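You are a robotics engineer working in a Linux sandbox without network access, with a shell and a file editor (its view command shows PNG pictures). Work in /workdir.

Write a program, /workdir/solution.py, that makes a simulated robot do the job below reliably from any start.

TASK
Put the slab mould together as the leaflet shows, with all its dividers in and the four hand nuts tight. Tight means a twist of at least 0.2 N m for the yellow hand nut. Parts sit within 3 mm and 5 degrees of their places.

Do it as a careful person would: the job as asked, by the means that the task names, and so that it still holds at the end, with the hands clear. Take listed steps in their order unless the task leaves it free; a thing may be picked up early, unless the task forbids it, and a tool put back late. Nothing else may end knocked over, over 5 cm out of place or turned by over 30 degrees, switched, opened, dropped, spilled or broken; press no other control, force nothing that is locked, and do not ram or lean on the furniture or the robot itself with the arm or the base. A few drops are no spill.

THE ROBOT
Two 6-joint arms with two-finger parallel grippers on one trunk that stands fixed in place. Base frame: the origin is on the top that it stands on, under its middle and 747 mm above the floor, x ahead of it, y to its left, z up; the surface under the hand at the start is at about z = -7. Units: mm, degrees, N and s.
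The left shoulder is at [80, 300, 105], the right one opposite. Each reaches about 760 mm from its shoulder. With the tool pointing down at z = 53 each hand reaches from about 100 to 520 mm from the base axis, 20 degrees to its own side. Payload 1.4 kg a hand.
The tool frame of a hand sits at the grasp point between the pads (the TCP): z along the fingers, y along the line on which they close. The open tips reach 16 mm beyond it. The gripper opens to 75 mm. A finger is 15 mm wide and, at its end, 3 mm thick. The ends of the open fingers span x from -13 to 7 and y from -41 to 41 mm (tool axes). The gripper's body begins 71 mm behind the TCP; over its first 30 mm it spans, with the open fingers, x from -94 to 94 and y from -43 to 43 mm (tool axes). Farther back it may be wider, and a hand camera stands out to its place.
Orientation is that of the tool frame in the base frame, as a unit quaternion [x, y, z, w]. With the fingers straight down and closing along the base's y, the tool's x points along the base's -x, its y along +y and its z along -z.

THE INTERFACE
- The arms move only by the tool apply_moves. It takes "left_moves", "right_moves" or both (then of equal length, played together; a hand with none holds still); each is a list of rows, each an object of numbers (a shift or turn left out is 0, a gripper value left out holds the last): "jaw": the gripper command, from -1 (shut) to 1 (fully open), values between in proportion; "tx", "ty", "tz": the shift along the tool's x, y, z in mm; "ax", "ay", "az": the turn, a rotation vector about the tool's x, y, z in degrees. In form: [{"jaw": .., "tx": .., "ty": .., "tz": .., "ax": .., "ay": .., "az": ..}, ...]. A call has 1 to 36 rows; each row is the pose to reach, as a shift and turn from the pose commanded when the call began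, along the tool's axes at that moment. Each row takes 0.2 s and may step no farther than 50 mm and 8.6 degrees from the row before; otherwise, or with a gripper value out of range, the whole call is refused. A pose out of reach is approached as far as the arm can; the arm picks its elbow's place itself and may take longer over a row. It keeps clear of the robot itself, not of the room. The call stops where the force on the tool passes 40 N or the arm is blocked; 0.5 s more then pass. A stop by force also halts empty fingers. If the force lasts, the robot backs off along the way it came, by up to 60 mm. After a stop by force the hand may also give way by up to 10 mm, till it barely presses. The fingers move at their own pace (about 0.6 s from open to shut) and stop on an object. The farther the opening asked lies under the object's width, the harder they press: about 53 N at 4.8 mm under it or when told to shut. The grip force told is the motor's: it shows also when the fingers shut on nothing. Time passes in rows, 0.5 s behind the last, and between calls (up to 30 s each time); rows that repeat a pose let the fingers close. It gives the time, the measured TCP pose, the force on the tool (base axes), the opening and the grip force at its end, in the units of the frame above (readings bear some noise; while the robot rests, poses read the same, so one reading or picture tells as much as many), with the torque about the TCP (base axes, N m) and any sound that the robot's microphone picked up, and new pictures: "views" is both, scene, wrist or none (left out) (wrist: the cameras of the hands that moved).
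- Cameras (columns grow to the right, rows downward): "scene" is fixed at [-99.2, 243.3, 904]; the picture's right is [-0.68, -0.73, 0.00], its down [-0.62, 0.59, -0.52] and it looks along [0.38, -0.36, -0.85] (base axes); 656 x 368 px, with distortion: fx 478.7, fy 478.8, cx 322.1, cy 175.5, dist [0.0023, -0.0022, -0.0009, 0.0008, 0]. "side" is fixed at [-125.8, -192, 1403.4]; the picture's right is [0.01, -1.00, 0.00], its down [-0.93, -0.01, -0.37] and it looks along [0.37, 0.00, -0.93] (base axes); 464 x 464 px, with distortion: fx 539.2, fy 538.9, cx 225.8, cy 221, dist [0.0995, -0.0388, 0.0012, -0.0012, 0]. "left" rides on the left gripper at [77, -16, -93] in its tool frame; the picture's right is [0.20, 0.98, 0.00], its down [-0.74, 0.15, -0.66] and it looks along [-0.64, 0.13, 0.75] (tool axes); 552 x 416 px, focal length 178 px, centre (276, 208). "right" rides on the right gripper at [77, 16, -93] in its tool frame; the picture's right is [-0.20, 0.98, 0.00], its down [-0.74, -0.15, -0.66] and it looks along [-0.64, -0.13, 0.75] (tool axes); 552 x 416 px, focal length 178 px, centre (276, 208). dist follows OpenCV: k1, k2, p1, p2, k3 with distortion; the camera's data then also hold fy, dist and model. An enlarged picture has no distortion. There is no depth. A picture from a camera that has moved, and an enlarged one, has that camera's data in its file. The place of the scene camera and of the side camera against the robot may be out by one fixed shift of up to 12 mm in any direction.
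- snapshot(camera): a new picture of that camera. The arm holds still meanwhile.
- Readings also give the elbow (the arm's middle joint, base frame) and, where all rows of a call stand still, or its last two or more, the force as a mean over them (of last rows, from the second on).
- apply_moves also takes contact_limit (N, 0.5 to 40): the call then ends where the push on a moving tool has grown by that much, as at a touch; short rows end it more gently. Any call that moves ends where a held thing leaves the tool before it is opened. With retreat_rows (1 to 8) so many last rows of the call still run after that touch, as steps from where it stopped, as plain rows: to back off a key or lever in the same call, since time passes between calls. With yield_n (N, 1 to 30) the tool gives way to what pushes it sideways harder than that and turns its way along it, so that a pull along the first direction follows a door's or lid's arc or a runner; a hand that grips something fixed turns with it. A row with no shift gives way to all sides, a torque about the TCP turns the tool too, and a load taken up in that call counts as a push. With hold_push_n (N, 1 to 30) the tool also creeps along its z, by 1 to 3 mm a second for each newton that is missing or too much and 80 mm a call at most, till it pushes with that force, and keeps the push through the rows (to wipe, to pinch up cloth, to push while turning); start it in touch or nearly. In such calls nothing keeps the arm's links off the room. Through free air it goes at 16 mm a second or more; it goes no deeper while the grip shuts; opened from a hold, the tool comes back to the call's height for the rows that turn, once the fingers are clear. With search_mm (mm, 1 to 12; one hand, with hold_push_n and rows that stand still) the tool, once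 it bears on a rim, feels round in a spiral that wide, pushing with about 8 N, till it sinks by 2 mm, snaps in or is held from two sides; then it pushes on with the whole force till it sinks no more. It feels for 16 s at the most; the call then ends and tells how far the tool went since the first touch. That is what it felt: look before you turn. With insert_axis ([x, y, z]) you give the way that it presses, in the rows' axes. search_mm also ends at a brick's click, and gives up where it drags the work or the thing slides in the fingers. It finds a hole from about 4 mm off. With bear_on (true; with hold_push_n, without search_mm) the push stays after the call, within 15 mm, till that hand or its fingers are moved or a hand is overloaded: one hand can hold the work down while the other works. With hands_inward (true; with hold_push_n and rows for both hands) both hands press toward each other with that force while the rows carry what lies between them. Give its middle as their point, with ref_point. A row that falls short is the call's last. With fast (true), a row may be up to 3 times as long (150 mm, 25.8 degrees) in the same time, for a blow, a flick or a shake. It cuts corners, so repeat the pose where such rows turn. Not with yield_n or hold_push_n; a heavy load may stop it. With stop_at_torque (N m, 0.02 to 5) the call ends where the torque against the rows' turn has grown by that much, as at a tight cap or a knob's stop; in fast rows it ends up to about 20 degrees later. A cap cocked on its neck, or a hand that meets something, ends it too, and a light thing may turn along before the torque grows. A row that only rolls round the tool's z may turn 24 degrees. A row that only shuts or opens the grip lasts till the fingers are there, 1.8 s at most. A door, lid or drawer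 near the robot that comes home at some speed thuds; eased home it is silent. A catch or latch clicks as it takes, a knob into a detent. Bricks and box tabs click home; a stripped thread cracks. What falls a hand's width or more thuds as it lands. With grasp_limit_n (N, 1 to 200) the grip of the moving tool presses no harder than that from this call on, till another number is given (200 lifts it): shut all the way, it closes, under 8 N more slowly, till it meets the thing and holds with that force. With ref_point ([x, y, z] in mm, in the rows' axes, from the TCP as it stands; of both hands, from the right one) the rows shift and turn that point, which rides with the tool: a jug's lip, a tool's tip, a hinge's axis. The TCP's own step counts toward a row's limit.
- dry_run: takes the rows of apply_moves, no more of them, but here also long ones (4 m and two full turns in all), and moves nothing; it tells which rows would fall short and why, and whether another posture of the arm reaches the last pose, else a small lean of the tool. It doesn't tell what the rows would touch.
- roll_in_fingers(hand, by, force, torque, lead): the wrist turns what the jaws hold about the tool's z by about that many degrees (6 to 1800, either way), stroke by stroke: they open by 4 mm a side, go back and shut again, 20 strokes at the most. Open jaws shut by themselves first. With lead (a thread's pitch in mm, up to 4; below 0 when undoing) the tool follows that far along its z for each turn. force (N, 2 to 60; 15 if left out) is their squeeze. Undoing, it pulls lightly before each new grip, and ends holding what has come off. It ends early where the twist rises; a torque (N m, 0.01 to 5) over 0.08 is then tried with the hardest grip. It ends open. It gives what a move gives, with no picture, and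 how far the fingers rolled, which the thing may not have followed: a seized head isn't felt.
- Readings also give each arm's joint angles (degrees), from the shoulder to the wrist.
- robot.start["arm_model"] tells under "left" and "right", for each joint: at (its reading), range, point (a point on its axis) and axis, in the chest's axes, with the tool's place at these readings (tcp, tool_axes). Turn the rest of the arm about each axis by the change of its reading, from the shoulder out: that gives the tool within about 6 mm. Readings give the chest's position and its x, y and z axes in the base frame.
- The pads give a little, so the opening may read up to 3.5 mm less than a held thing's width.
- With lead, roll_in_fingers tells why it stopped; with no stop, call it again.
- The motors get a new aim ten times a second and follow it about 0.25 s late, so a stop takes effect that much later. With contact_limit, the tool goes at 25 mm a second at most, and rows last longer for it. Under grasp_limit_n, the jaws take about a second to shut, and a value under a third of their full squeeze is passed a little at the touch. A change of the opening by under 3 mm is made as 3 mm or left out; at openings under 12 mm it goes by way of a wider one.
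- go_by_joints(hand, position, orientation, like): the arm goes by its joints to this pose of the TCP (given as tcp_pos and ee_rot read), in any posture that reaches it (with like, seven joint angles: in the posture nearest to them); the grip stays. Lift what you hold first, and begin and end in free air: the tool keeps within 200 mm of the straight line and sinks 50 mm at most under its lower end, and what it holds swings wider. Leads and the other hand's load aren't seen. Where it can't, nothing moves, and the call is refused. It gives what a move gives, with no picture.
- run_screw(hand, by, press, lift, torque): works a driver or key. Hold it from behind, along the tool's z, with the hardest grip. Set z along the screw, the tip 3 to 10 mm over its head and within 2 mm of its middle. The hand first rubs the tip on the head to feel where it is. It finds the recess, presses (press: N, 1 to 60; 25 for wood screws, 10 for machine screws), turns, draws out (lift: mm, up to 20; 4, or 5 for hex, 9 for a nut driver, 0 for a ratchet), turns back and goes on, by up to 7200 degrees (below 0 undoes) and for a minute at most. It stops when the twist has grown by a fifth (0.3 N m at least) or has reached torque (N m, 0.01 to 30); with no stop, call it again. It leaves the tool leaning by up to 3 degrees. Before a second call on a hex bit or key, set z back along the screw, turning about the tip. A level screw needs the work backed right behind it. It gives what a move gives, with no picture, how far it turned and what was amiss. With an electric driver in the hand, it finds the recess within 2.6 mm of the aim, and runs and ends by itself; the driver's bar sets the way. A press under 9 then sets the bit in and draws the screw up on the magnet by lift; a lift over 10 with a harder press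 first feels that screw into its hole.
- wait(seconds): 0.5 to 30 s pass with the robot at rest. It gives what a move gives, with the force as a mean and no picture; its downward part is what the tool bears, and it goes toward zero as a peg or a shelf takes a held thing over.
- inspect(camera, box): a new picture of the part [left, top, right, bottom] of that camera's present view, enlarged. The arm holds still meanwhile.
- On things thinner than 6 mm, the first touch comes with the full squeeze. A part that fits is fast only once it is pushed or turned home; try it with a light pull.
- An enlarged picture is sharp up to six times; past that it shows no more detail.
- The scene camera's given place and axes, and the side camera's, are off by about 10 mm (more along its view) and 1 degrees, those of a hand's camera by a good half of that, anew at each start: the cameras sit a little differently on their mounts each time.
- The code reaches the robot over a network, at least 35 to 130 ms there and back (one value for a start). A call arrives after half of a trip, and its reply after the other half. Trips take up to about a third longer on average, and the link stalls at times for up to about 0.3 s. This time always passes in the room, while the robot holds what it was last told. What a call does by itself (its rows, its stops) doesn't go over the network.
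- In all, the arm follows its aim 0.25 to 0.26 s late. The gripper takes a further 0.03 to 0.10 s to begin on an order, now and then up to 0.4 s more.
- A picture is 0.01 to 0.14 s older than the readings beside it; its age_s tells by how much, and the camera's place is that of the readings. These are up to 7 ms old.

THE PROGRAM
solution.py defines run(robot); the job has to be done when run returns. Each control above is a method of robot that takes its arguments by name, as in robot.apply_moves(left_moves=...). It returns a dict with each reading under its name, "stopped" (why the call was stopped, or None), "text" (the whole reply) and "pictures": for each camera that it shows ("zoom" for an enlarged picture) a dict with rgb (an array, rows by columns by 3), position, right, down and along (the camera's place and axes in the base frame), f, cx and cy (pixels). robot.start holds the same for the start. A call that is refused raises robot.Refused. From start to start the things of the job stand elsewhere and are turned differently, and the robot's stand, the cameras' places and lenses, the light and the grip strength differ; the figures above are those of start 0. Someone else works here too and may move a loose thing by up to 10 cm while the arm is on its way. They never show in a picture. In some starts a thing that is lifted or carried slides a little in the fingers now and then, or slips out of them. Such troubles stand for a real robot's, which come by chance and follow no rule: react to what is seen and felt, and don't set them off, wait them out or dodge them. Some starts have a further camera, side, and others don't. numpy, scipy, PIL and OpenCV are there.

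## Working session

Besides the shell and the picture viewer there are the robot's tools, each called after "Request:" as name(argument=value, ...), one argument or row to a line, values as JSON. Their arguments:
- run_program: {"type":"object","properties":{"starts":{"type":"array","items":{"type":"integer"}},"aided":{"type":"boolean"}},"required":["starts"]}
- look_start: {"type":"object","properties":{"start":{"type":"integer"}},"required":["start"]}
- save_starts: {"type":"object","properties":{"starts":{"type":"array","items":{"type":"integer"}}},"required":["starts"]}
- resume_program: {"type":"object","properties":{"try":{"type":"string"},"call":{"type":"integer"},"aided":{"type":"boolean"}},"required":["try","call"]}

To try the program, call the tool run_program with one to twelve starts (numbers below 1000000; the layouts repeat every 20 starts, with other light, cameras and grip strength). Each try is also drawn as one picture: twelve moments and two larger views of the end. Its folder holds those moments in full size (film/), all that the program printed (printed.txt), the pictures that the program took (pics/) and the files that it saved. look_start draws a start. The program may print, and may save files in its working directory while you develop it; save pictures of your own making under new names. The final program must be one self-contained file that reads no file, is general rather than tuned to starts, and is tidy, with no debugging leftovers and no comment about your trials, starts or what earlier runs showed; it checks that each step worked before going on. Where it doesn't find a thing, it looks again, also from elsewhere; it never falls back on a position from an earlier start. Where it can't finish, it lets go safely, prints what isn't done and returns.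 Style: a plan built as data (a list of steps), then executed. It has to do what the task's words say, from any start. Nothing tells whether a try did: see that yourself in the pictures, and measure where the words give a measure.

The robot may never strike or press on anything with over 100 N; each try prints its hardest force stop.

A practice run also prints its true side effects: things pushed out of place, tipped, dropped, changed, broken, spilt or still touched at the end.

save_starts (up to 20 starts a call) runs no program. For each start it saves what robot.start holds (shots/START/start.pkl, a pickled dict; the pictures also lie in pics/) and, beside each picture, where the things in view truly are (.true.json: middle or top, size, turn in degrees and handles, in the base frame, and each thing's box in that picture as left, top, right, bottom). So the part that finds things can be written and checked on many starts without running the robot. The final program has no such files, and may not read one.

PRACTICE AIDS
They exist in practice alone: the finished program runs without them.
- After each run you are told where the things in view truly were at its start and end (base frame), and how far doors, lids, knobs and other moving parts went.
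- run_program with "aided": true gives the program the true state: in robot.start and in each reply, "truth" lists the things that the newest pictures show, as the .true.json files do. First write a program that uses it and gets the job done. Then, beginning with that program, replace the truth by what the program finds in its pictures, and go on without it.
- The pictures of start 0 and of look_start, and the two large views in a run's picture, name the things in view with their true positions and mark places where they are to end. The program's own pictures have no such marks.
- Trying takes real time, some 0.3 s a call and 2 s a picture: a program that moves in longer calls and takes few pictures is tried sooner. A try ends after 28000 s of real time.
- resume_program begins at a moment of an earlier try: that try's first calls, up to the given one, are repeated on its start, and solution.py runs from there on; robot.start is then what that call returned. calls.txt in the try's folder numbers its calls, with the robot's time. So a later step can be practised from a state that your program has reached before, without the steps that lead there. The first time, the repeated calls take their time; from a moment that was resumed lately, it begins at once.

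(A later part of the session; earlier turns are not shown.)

View /workdir/tmp/c.png

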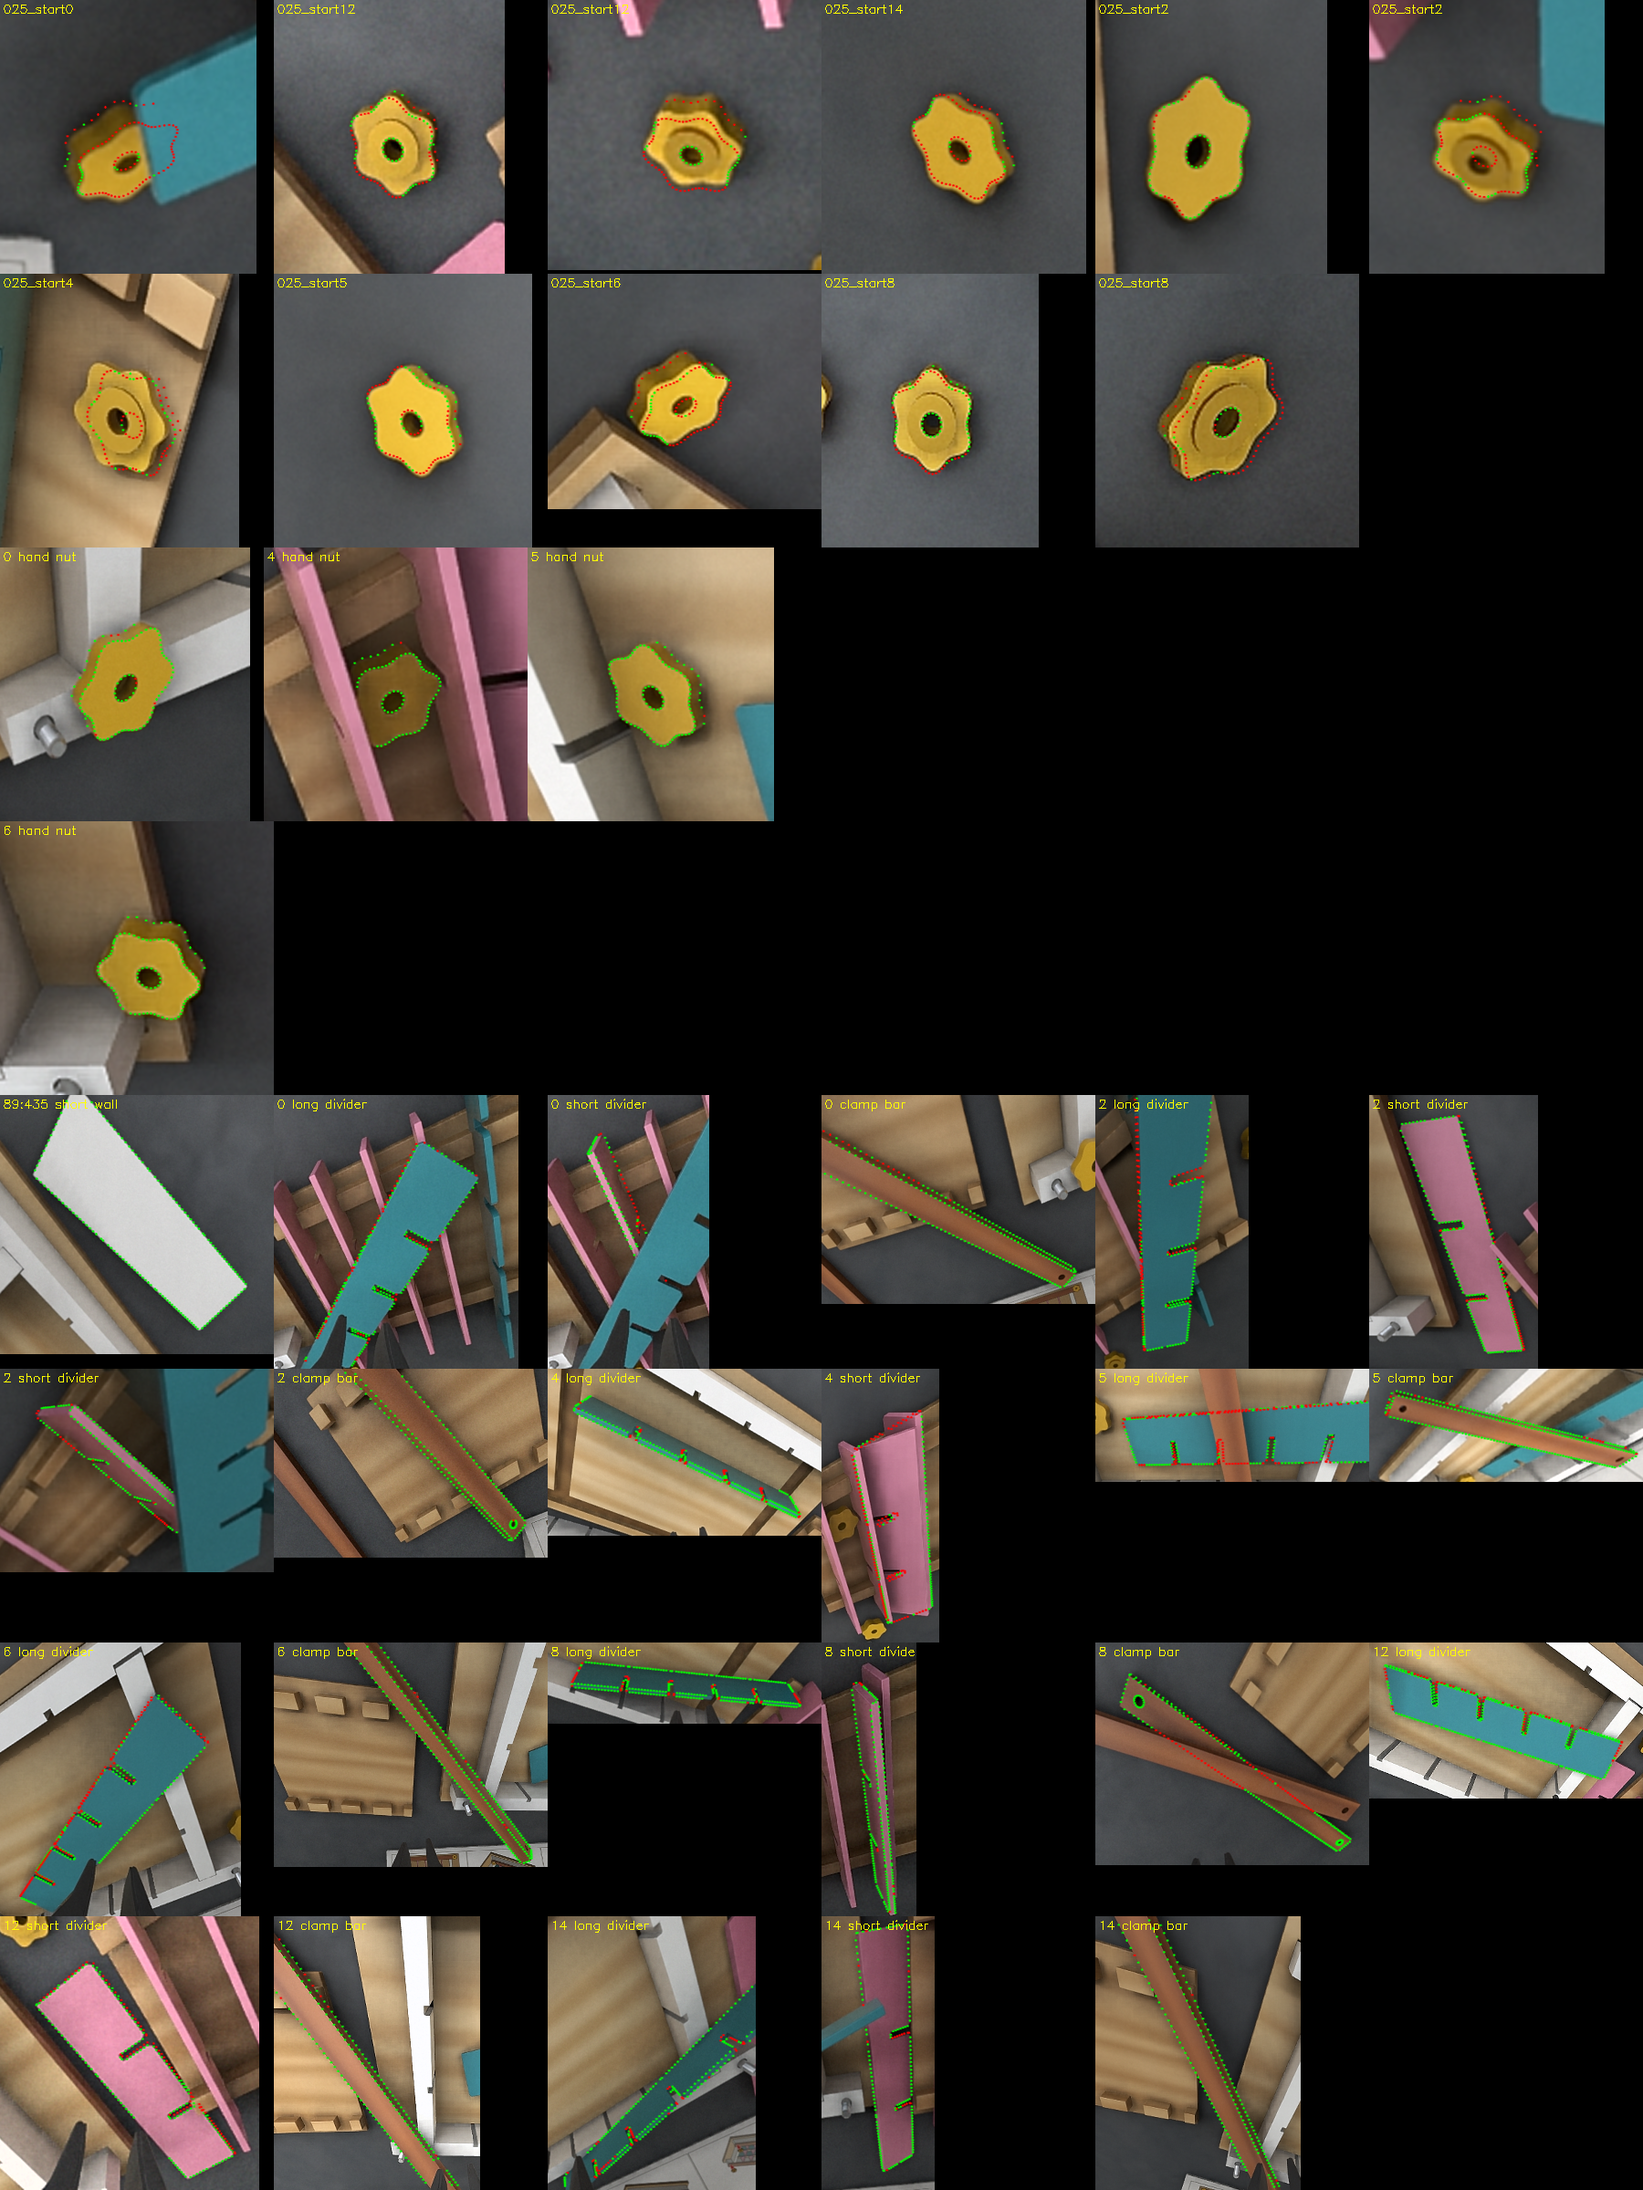

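```bash
cd /workdir && grep -n "NUT\b" src/*.py | grep -v HAND_NUT | cut -c1-170; grep -n "clearing\|hover_rise" src/*.py | cut -c1-170; grep -h -B8 "set down .* [34]\.[0-9]* .*" runs/02[14]_*/notes.txt | grep "hop\|set down" | cut -c1-150; cat dev/fake.py dev/pert.py
```

```text
src/b_shapes.py:118:NUT = nut_shape()
src/b_shapes.py:136:    Kind("hand nut", NUT, [shift(x, y, BAR_TOP) for x, y in STUDS], STUD_TOP, (0,), 60, (0,), 1.5),
src/c_vision.py:99:        self.either_way = (crease & np.array([b.shape is NUT for b in bodies])[owner])[usable]
src/f_detect.py:166:    guesses = nut_guesses(top, count) if kind.shape is NUT else strip_guesses(top, kind.shape, count)
src/f_fallen.py:92:    if kind.shape is NUT:
src/g_plan.py:113:    round_part = kind.shape is NUT
src/g_plan.py:127:            for yaw in (0, 20, -20) if kind.shape is NUT else (0, 8, -8):
src/g_plan.py:180:        if self.kind.shape is NUT:
src/h_bench.py:21:    ends = np.outer((1, -1), (0 if shape is NUT else shape.high[0], 0, 0))
src/h_bench.py:133:        doubt = spread(1, 1, 3, 3, 3, 15) if kind.shape is NUT else spread(1, 1, 4, 1, 3, 0.5)
src/h_bench.py:135:            seat = kind.seats[index] @ shift(z=THREAD_START * (kind.shape is NUT))
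src/h_bench.py:142:                    self.seated[kind.name, index] = Body(kind.shape, seat @ turn(z=yaw_of(off) * (kind.shape is NUT)))
src/h_bench.py:204:        turns = range(0, 360, 60 if shape is NUT else 15)
src/h_bench.py:221:        yaws = range(0, 360, 15 if kind.shape is NUT else kind.period)
src/i_handle.py:6:    return FINGERTIPS if shape is NUT else AHEAD
src/i_handle.py:75:    for mm, degrees in ((3, 1.5), (9, 15 if part.shape is NUT else 4)):
src/i_handle.py:78:        if fit.support > 0.7 if part.shape is NUT else fit.support > 0.55 and norm((fit.pose - part.pose)[:3, 3]) < 14:
src/i_handle.py:169:    doubt = spread(1, 1, 1, 3, 3, 5) if shape is NUT else spread(0.5, 0.5, 0.5, 0.5, 0.2, 0.3)
src/j_nuts.py:89:        plate, fit = sight(self.bench, self.arm, NUT, lambda mould: mould @ self.seat @ self.nut,
src/g_plan.py:37:def hover_rise(kind):
src/g_plan.py:60:    def clearing(self, shape, T):
src/g_plan.py:148:        return shift(z=self.relief.clearing(self.kind.shape, T) - T[2, 3]) @ T
src/g_plan.py:160:        q = self.postures([[shift(z=-4) @ T, hover_rise(self.kind) @ T, self.lifted(T)] for T in places])
src/i_handle.py:94:    bench.travel(arm, arm.joints_for(hover_rise(kind) @ part.pose @ grasp))
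src/i_handle.py:99:        if leeway(arm.joints_for(np.array([seen, hover_rise(kind) @ seen]) @ grasp)).min() < -0.5:
src/i_handle.py:101:        arm.slide(hover_rise(kind) @ seen @ grasp)
src/i_handle.py:117:    clear = hold.bench.relief(hold.part).clearing(hold.part.shape, standing(here, hold.part.pose[2, 3]))
src/i_handle.py:125:    rise = bench.relief(part).clearing(part.shape, goal) - goal[2, 3]
src/i_handle.py:138:    arm.slide(hover_rise(kind) @ here)
459 set down [-1.09 -0.29  4.16 -0.01 -0.13 -0.26]
326 hop short wall right [  0.     0.    43.02   0.   -22.     0.  ] None [170.  70.   0.]
339 set down [-0.19  0.75  3.82 -0.28 -0.05 -0.15]
1244 hop hand nut left [ -2.27  -3.93  19.61  15.69 -27.18  58.57] 3 [409.07 107.43  72.  ]
1247 hop hand nut left [ -2.27  -3.93  19.61  15.69 -27.18  58.57] None [140. 550.   0.]
1259 set down [ 0.83  0.13  4.07 -0.06 -0.26 -0.17]
# dry run of the logic with an ideal fake robot and fake vision: fake.py STATE
import sys,os;os.makedirs('/workdir/tmp/f',exist_ok=True);STATE=os.path.abspath(sys.argv[1]);os.chdir('/workdir/tmp/f')
exec(compile(open('/workdir/solution.py').read(),'/workdir/solution.py','exec'))
import gzip;D=_pk.load(gzip.open(STATE))
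class Fake:
    class Refused(Exception):pass
    def __init__(s):s.T={a['name']:a['aim'] for a in D['arms']};s.w=dict(left=30,right=30);s.n=0;s.t=0;s.start=s.r()
    def r(s,stop=None):
        o=dict(stopped=stop,text='',time=s.t)
        for n,T in s.T.items():o.update({n+'_tcp_pos':T[:3,3],n+'_ee_rot':Rotation.from_matrix(T[:3,:3]).as_quat(),n+'_joint angles':np.insert(backward(SIDES[n],T),2,0),n+'_grip_width':s.w[n],n+'_wrist_force':np.zeros(3),n+'_moment':[0,0,.5]})
        return o
    def wait(s,**k):return s.r()
    def apply_moves(s,**k):
        for n in SIDES:
            P=np.eye(4);rows=k.get(n+'_moves',[]);f=3 if k.get('fast') else 1
            for r in rows:
                Q=twist([r[a] for a in ('tx','ty','tz','ax','ay','az')]);d=untwist(inv(P)@Q);assert norm(d[:3])<50*f and norm(d[3:])<8.6*f,d;P=Q
                s.w[n]=(r['jaw']+1)*37.5 or (2*B.hold.part.shape.high[1] if B.hold else 25);s.t+=.2
            s.T[n]=s.T[n]@P
        if 'stop_at_torque' in k:s.n+=1
        return s.r('torque' if 'stop_at_torque' in k and s.n%5==0 else None)
def sight(bench,arm,shape,guess,doubt):
    T=guess(bench.plate).copy()
    if doubt[5,5]>100:T[2,3]=max(BAR_TOP,T[2,3]-2)
    return bench.plate,Fit(T,doubt,1.,99)
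_ph=push_home
def push_home(*a):_ph(*a);return True
def see_part(b,a,p):return p.pose
Bench.survey=lambda *a,**k:None
REC=Rec(Fake());B=restore(REC,STATE)
for step in PLAN[2+len(B.seated):]:
    if not carry_out(B,step):break
print('end',step.words,round(REC.robot.t))
import sys;half=int(sys.argv[1]);seeds=[int(s) for s in sys.argv[2].split(',')];sel=sys.argv[3:];__name__='x'
exec(open('/workdir/dev/pl.py').read())
# perturbs joint offsets and the stand of the robot against the table
def home(a):return (forward(a.side,HOME+a.errors[6:12])-forward(a.side,HOME))[:3,3]
def perturbed(run,seed):
    b=bench_for(run);rng=np.random.default_rng(seed*100+ALL.index(run))
    if seed:
      d=rng.uniform(-1,1,3)*(4,4,8)
      for a in b.arms:
        a.errors=a.errors.copy();h=home(a);a.errors[6:12]=rng.normal(size=6)*(.5,.3,.4,2.8,1.7,3);a.errors[:3]+=d+h-home(a)
    return b
if half<2:
 for run in (sel or ALL[half::2]):
  for seed in seeds:
    b=perturbed(run,seed);t=time.time()
    print(run[4:],seed,*plan_all(b,quiet=seed>0),round(time.time()-t),'s',flush=True)
```

```bash
cd /workdir && wc -l src/* && cat src/a_head.py src/b_shapes.py src/c_vision.py
```

```text
    88 src/a_head.py
   137 src/b_shapes.py
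   184 src/c_vision.py
   439 src/d_arm.py
   182 src/e_survey.py
   272 src/f_detect.py
   103 src/f_fallen.py
   227 src/g_plan.py
   235 src/h_bench.py
   245 src/i_handle.py
   183 src/j_nuts.py
    80 src/k_run.py
  2375 total
"""Put the slab mould together: walls, dividers, clamp bars and hand nuts, in the leaflet's order."""
import contextlib
import copy
import functools
import itertools
from collections import Counter, namedtuple

import cv2
import numpy as np
from scipy import ndimage
from scipy.spatial.transform import Rotation

inv = np.linalg.inv
norm = np.linalg.norm


class Trouble(Exception):
    """A step did not work out; the plan may try it again."""


class Slipped(Trouble):
    """The fingers have lost their hold."""


# ---------------------------------------------------------------- rigid motions (mm, degrees)

HERE = np.eye(4)


def rot(vector):
    return cv2.Rodrigues(np.radians(np.asarray(vector, float)))[0]


def rotvec(R):
    return Rotation.from_matrix(R[:3, :3]).as_rotvec(degrees=True)


def pose(R=None, p=(0, 0, 0)):
    T = np.eye(4)
    if R is not None:
        T[:3, :3] = R
    T[:3, 3] = p
    return T


def shift(x=0.0, y=0.0, z=0.0):
    return pose(p=(x, y, z))


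def turn(x=0.0, y=0.0, z=0.0):
    return pose(rot((x, y, z)))


def twist(d):
    return pose(rot(d[3:6]), d[:3])


def untwist(T):
    return np.r_[T[:3, 3], rotvec(T)]


def apply(T, points):
    return np.asarray(points, float) @ T[:3, :3].T + T[:3, 3]


def adjoint(T):
    """Carries a small twist from frame T into the frame in which T is given."""
    A = np.zeros((6, 6))
    A[:3, :3] = A[3:, 3:] = T[:3, :3]
    A[:3, 3:] = np.radians(np.cross(T[:3, 3], T[:3, :3].T).T)
    return A


def spread(*sigmas):
    return np.diag(np.square(np.asarray(sigmas, float)))


def carried(T, cov):
    A = adjoint(T)
    return A @ cov @ A.T


def yaw_of(T):
    return np.degrees(np.arctan2(T[1, 0], T[0, 0]))


def wrap(angle, period=360.0):
    return (angle + period / 2) % period - period / 2


# ---------------------------------------------------------------- the parts

class Shape:
    """A union of boxes, with sample points along its convex edges.

    Each sample has a point, a tangent and the normals of the two faces that meet there.
    A shape without a material only hides things and stands in the way.
    """

    def __init__(self, material, boxes, holes=(), step=4.0):
        self.material = material
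        self.boxes = np.sort(np.array(boxes, float), axis=2)
        self.low, self.high = self.boxes[:, :, 0].min(0), self.boxes[:, :, 1].max(0)
        samples = list(self._box_edges(step)) if material else []
        for x, y, z, radius in holes:
            for a in np.radians(np.arange(0, 360, 22.5)):
                out = np.array([np.cos(a), np.sin(a), 0])
                samples.append(((x, y, z) + radius * out, (-out[1], out[0], 0), (0, 0, 1), -out))
        self.samples = np.array(samples, float)

    def _box_edges(self, step):
        cuts = [np.unique(self.boxes[:, a].round(6)) for a in range(3)]
        cells = np.stack(np.meshgrid(*[(c[1:] + c[:-1]) / 2 for c in cuts], indexing="ij"), -1)[..., None, :]
        solid = np.pad(((cells > self.boxes[:, :, 0]) & (cells < self.boxes[:, :, 1])).all(-1).any(-1), 1)
        axes = np.eye(3)
        for a, b, c in ((0, 1, 2), (1, 2, 0), (2, 0, 1)):
            turned = solid.transpose(a, b, c)
            for i, j, k in np.ndindex(len(cuts[a]) - 1, len(cuts[b]), len(cuts[c])):
                around = turned[i + 1, j:j + 2, k:k + 2]
                if around.sum() != 1:
                    continue
                u, v = np.argwhere(around)[0]
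                start, end = cuts[a][i:i + 2]
                count = max(2, round((end - start) / step))
                for t in np.linspace(start, end, count + 2)[1:-1]:
                    point = t * axes[a] + cuts[b][j] * axes[b] + cuts[c][k] * axes[c]
                    yield point, axes[a], (1 - 2 * u) * axes[b], (1 - 2 * v) * axes[c]

    def hides(self, eye, points):
        """Which of the points lie behind this shape, seen from the eye (all in its own frame)."""
        ray = points - eye
        ray = 1 / np.where(np.abs(ray) < 1e-9, 1e-9, ray)

        def crossed(low, high, rays):
            a, b = (low - eye) * rays, (high - eye) * rays
            enter, leave = np.minimum(a, b).max(-1), np.maximum(a, b).min(-1)
            return (enter < leave) & (enter < 1) & (leave > 0)

        hit = crossed(self.low, self.high, ray)
        if len(self.boxes) > 1:
            hit[hit] = crossed(self.boxes[:, :, 0], self.boxes[:, :, 1], ray[hit, None]).any(1)
        return hit


def strip(material, length, thickness, height, cuts=(), holes=(), step=4.0):
    """A bar along x, standing on z = 0. A cut (middle, width, y span, z span) says what is left at +-middle."""
    whole = [(-thickness / 2, thickness / 2), (0, height)]
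    boxes, x = [], -length / 2
    for middle, width, *left in sorted((s * c[0], *c[1:]) for c in cuts for s in (1, -1)):
        boxes += [[(x, middle - width / 2), *whole], [(middle - width / 2, middle + width / 2), *left]]
        x = middle + width / 2
    return Shape(material, boxes + [[(x, length / 2), *whole]], holes, step)


# Heights are counted from the table; the mould's frame has x along its long walls.
PLATE_TOP, GROOVE_FLOOR, STUD_TOP, RACK_FLOOR, RACK_TOP = 20.0, 12.0, 81.0, 8.0, 24.0
WALL_TOP = GROOVE_FLOOR + 48
BAR_TOP = WALL_TOP + 12
THREAD_START = 6.0
LEAFLET_HALF, LEAFLET_SLOPE, LEAFLET_TOP = 215.0, 1.7, 270.0
STUDS = [(x, y) for x in (139, -139) for y in (86.5, -86.5)]


def plate_shape():
    top = (GROOVE_FLOOR, PLATE_TOP)
    boxes = [[(-162, 162), (-106, 106), (3, GROOVE_FLOOR)], [(-107.5, 107.5), (-78.5, 78.5), top]]
    for s in (1, -1):
        boxes += [[(s * 123.5, s * 151.5), (-78.5, 78.5), top], [(s * 151.5, s * 162), (-94.5, 94.5), top],
                  [(-162, 162), (s * 94.5, s * 106), top]]
    return Shape("wood", boxes)


def nut_shape():
    """A six-lobed knob with a lobe on its x axis."""
    shape = Shape("yellow", [[(-10.5, 10.5), (-4, 4), (0, 13)], [(-7.8, 7.8), (-10.5, 10.5), (0, 13)]], [(0, 0, 13, 3.2)])
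    a = np.radians(np.arange(0, 360, 5))
    rim = (12.7 + 1.22 * np.cos(6 * a))[:, None] * np.c_[np.cos(a), np.sin(a), 0 * a]
    along = np.roll(rim, -1, 0) - np.roll(rim, 1, 0)
    along /= norm(along, axis=1, keepdims=True)
    up = np.tile((0.0, 0.0, 1.0), (len(a), 1))
    out = np.cross(along, up)
    shape.samples = np.concatenate([shape.samples[-16:], np.stack([rim + 13 * up, along, up, out], 1),
                                    np.stack([rim + 3 * up, along, -up, out], 1)[::2]])
    shape.low, shape.high = np.array([-13.7, -12.5, 0]), np.array([13.7, 12.5, 13])
    return shape


def hand_boxes(opening, side):
    """The fingers, the gripper's body and its camera, in the tool's frame."""
    boxes = [[(-94, 12), (-46, 46), (-101, -63)], [(-78, -10), (-34, 34), (-200, -101)]]
    for s in (1, -1):
        for back, thickness, span in ((-14, 4, (2, 16)), (-24, 6, (-10, 2)), (-33, 11, (-22, -10)),
                                      (-42, 16, (-34, -22)), (-54, 22, (-48, -34)), (-80, 23, (-71, -48))):
            boxes.append([(back, 8.5), sorted((s * opening / 2, s * (opening / 2 + thickness))), span])
    return np.array(boxes + [[(68, 96), (-16 * side - 16, -16 * side + 16), (-112, -80)]], float)


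PLATE = plate_shape()
STUD_SET = Shape(None, [[(x - 3.3, x + 3.3), (y - 3.3, y + 3.3), (GROOVE_FLOOR, STUD_TOP)] for x, y in STUDS])
LONG_WALL = strip("white", 302, 15, 48, [(x, w, (-7.5, 3.5), (0, 48)) for x, w in ((22, 5), (66, 5), (115.5, 16))],
                  [(x, 0, 48, 3.8) for x in (139, -139)])
SHORT_WALL = strip("white", 164, 15, 48, [(27, 5, (-7.5, 3.5), (0, 48))], step=3)
LONG_DIVIDER = strip("teal", 222, 4, 40, [(x, 5, (-2, 2), (0, 19.5)) for x in (22, 66)], step=3)
SHORT_DIVIDER = strip("pink", 164, 4, 40, [(27, 5, (-2, 2), (20.5, 40))], step=3)
CLAMP_BAR = strip("rust", 302, 22, 12, holes=[(x, 0, 12, 3.8) for x in (139, -139)])
NUT = nut_shape()
LEAFLET = Shape("white", [[(0, 310), (-LEAFLET_HALF, LEAFLET_HALF), (-3, 0)]], step=6)

# seats: where such parts belong in the mould; entry: the height at which they begin to go in;
# levels: what they may stand on while loose; period: the turn after which they look the same;
# holds: where along them the fingers may take them; tips: how high above their foot the fingertips then are.
Kind = namedtuple("Kind", "name shape seats entry levels period holds tips")
KINDS = {kind.name: kind for kind in (
    Kind("long wall", LONG_WALL, [turn(z=a) @ shift(0, -86.5, GROOVE_FLOOR) for a in (0, 180)],
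         STUD_TOP, (0, RACK_FLOOR), 360, (0, 44, -44), 25),
    Kind("short wall", SHORT_WALL, [turn(z=a) @ shift(0, -115.5, GROOVE_FLOOR) for a in (90, -90)],
         WALL_TOP, (0, RACK_FLOOR), 360, (0, 45), 25),
    Kind("long divider", LONG_DIVIDER, [shift(0, y, PLATE_TOP) for y in (27, -27)],
         WALL_TOP, (RACK_FLOOR,), 180, (0, 44, -44), 21),
    Kind("short divider", SHORT_DIVIDER, [shift(x, 0, PLATE_TOP) @ turn(z=90) for x in (22, -22, 66, -66)],
         WALL_TOP, (RACK_FLOOR,), 180, (2, -3, -50, 50), 22),
    Kind("clamp bar", CLAMP_BAR, [shift(0, y, WALL_TOP) for y in (86.5, -86.5)],
         STUD_TOP, (0,), 180, (0, 35, -35, 70, -70), 1.5),
    Kind("hand nut", NUT, [shift(x, y, BAR_TOP) for x, y in STUDS], STUD_TOP, (0,), 60, (0,), 1.5),
)}


# ---------------------------------------------------------------- pictures and edge fitting

GREY = np.array([0.30, 0.59, 0.11])
# For each material, the mix of red, green and blue in which it outshines what lies around it.
CONTRAST = {
    "wood": (1.0, 0.0, -0.75),
    "white": (-0.2, 0.2, 1.0),
    "teal": (-1.0, 0.5, 0.5),
    "pink": (0.7, -1.4, 0.7),
    "rust": (1.2, -1.5, 0.3),
    "yellow": (0.0, 1.0, -1.0),
}

Body = namedtuple("Body", "shape pose")
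Fit = namedtuple("Fit", "pose cov support count")


class View:
    """A picture, with the pose of its camera in the frame in which things are to be fitted."""

    def __init__(self, picture):
        self.rgb = np.array(picture["rgb"], np.float32)
        self.f = float(picture["f"])
        self.centre = np.array([picture["cx"], picture["cy"]], float) - 0.5
        self.size = np.array(self.rgb.shape[1::-1])
        u, _, vt = np.linalg.svd(np.array([picture[k] for k in ("right", "down", "along")], float).T)
        self.pose = pose(u @ vt, picture["position"])
        self.screens = []

    def pixels(self, points):
        """Pixels of points given in the camera's frame."""
        return points[..., :2] / np.maximum(points[..., 2:], 1.0) * self.f + self.centre

    def project(self, points):
        return self.pixels(apply(inv(self.pose), points))

    def shows(self, pixels, margin=3):
        return ((pixels >= margin) & (pixels <= self.size - 1 - margin)).all(-1)

    def rays(self, pixels):
        flat = (np.asarray(pixels, float) - self.centre) / self.f
        return np.concatenate([flat, np.ones_like(flat[..., :1])], -1) @ self.pose[:3, :3].T

    def on_level(self, pixels, z):
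        rays = self.rays(pixels)
        return self.pose[:3, 3] + rays * (z - self.pose[2, 3]) / np.minimum(rays[..., 2:], -1e-3)

    def colours(self, pixels):
        grid = np.asarray(pixels, np.float32)
        taken = cv2.remap(self.rgb, grid.reshape(len(grid), -1, 2), None, cv2.INTER_LINEAR,
                          borderMode=cv2.BORDER_REPLICATE)
        return taken.reshape(grid.shape[:-1] + (3,))


def unhidden(eye, points, bodies):
    free = np.ones(len(points), bool)
    for body in bodies:
        back = inv(body.pose)
        free[free] = ~body.shape.hides(apply(back, eye), apply(back, points[free]))
    return free


class Edges:
    """The visible edge samples of some bodies in one view, and the picture's profile across each."""

    def __init__(self, view, bodies, X, stride=1):
        self.view = view
        self.to_camera = inv(view.pose)
        C = self.to_camera @ X
        eye = inv(C)[:3, 3]
        samples = np.concatenate([b.shape.samples[::stride] @ b.pose[:3, :3].T for b in bodies])
        owner = np.concatenate([np.full(len(b.shape.samples[::stride]), i) for i, b in enumerate(bodies)])
        samples[:, 0] += np.array([b.pose[:3, 3] for b in bodies])[owner]
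        sight = eye - samples[:, 0]
        facing = np.einsum("nij,nj->ni", samples[:, 2:], sight / norm(sight, axis=1, keepdims=True))
        local = apply(C, samples[:, 0])
        keep = (local[:, 2] > 15) & view.shows(view.pixels(local)) & (facing.max(1) > 0.1)
        lifted = samples[keep, 0] + 0.03 * (samples[keep, 2] + samples[keep, 3])
        screens = [Body(s.shape, inv(X) @ s.pose) for s in view.screens]
        keep[keep] = unhidden(eye, lifted, screens + list(bodies))
        samples, facing, local, owner = samples[keep], facing[keep], local[keep], owner[keep]

        pixels = view.pixels(local)
        along = view.pixels(local + 0.1 * samples[:, 1] @ C[:3, :3].T) - pixels
        along /= norm(along, axis=1, keepdims=True) + 1e-12
        across = along[:, ::-1] * (1, -1)
        # On an outline the part outshines its ground. Where both faces show, the upper one is the brighter,
        # except on a nut, which is small enough to lie in the hand's shadow.
        crease = facing.min(1) > 0.04
        height = samples[:, 2:] @ X[2, :3]
        bright = np.where(crease, height.argmax(1), facing.argmax(1))
        inward = -samples[np.arange(len(samples)), 3 - bright]
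        side = ((view.pixels(local + 0.1 * inward @ C[:3, :3].T) - pixels) * across).sum(1)
        usable = ~crease | (height.max(1) > 0.85)
        mix = np.where(crease[:, None], GREY, np.array([CONTRAST[b.shape.material] for b in bodies])[owner])
        self.points, self.owner, self.mix = samples[usable, 0], owner[usable], mix[usable]
        self.either_way = (crease & np.array([b.shape is NUT for b in bodies])[owner])[usable]
        self.pixels, self.along = pixels[usable], along[usable]
        self.across = (across * np.where(side < 0, -1, 1)[:, None])[usable]

    def offsets(self, X):
        """How far each sample moves across its edge under pose X, and the slope of that by a twist."""
        C = self.to_camera @ X
        local = apply(C, self.points)
        moved = ((self.view.pixels(local) - self.pixels) * self.across).sum(1)
        depth = np.maximum(local[:, 2:], 1.0)
        slope = np.c_[self.across, -(self.across * local[:, :2] / depth).sum(1)] * self.view.f / depth @ C[:3, :3]
        return moved, np.c_[slope, np.radians(np.cross(self.points, slope))]

    def candidates(self, reach, count=4):
        """The places and strengths of the best steps of the right sign across each sample."""
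        steps = np.arange(-reach - 2, reach + 2.1, 0.5)
        grid = (self.pixels[:, None, None] + self.across[:, None, None] * steps[:, None]
                + self.along[:, None, None] * np.array([-1.0, 0.0, 1.0])[:, None, None])
        profile = self.view.colours(grid).mean(1)
        rise = (profile[:, 4:] + profile[:, 3:-1] - profile[:, 1:-3] - profile[:, :-4]) / 3
        signed = np.einsum("nkc,nc->nk", rise, self.mix)[:, 1:-1]
        signed[self.either_way] = np.abs(signed[self.either_way])
        size = norm(rise, axis=2)
        before, at, after = size[:, :-2], size[:, 1:-1], size[:, 2:]
        peak = (at >= before) & (at > after) & (signed > 1.5) & (at > 5) & self.view.shows(grid[:, 1, 3:-3], 1)
        strength = np.where(peak, signed / (np.abs(signed) + 4), 0)
        place = steps[3:-3] + 0.25 * (before - after) / np.minimum(before - 2 * at + after, -1e-6)
        best = np.argsort(-strength, axis=1)[:, :count]
        strength = np.take_along_axis(strength, best, 1)
        return np.where(strength > 0, np.take_along_axis(place, best, 1), 1e3), strength


def nearest_steps(places, strengths, moved, width):
    """Residual and robust weight of the step that suits each sample best."""
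    gap = places - moved[..., None]
    weight = strengths / (1 + (gap / width) ** 2) ** 2
    best = weight.argmax(-1)[..., None]
    return np.take_along_axis(gap, best, -1)[..., 0], np.take_along_axis(weight, best, -1)[..., 0]


def search_pose(views, bodies, X, cov, tries=60):
    """Many guesses round X slide onto the pictures' edges; the best supported one wins."""
    found = []
    for view in views:
        edges = Edges(view, bodies, X, stride=1 + sum(len(b.shape.samples) for b in bodies) // 900)
        if len(edges.points) >= 8:
            J = edges.offsets(X)[1]
            sigma = np.percentile(np.sqrt(np.einsum("ni,ij,nj->n", J, cov, J)), 80)
            found.append((J, np.full(len(J), sigma), *edges.candidates(int(np.clip(3 * sigma, 4, 45)), 5)))
    if not found:
        return X
    J, sigmas, places, strengths = map(np.concatenate, zip(*found))
    stiffness = inv(cov)
    d = np.random.default_rng(0).normal(size=(tries, 6)) @ np.linalg.cholesky(cov).T * 1.2
    d[0] = 0
    for width in np.geomspace(np.maximum(2.0, 0.9 * sigmas), 1.5, 8):
        gap, weight = nearest_steps(places, strengths, d @ J.T, width[:, None])
        weight = weight / width ** 2
        H = (weight[:, None] * J.T) @ J + stiffness
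        d = d + np.linalg.solve(H, ((weight * gap) @ J - d @ stiffness)[..., None])[..., 0]
    score = nearest_steps(places, strengths, d @ J.T, 1.5)[1].sum(1) - 0.3 * ((d @ stiffness) * d).sum(1)
    return X @ twist(d[score.argmax()])


def fit_pose(views, bodies, guess, cov, search=1):
    """The pose that lays the bodies' edges on those in the views, starting from an uncertain guess.

    The rough search for it uses so many of the first views.
    """
    X = guess
    if search:
        X = search_pose(views[:search], bodies, X, cov)
        X = search_pose(views[:search], bodies, X, cov / 4, tries=20)
    H = stiffness = inv(cov)
    for reach, widths in ((5, (3.0, 2.0, 1.5)), (3, (1.5, 1.0, 1.0))):
        sets = [e for e in (Edges(v, bodies, X) for v in views) if len(e.points)]
        if not sets:
            return Fit(guess, cov, 0.0, 0)
        places, strengths = map(np.concatenate, zip(*[e.candidates(reach, 2) for e in sets]))
        for width in widths:
            moved, J = map(np.concatenate, zip(*[e.offsets(X) for e in sets]))
            gap, weight = nearest_steps(places, strengths, moved, width)
            H = J.T @ (J * weight[:, None]) + stiffness
            X = X @ twist(np.linalg.solve(H, J.T @ (weight * gap) - stiffness @ untwist(inv(guess) @ X)))
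    found = np.abs(gap) < 0.8
    return Fit(X, inv(H), float(found.mean()), int(found.sum()))
```

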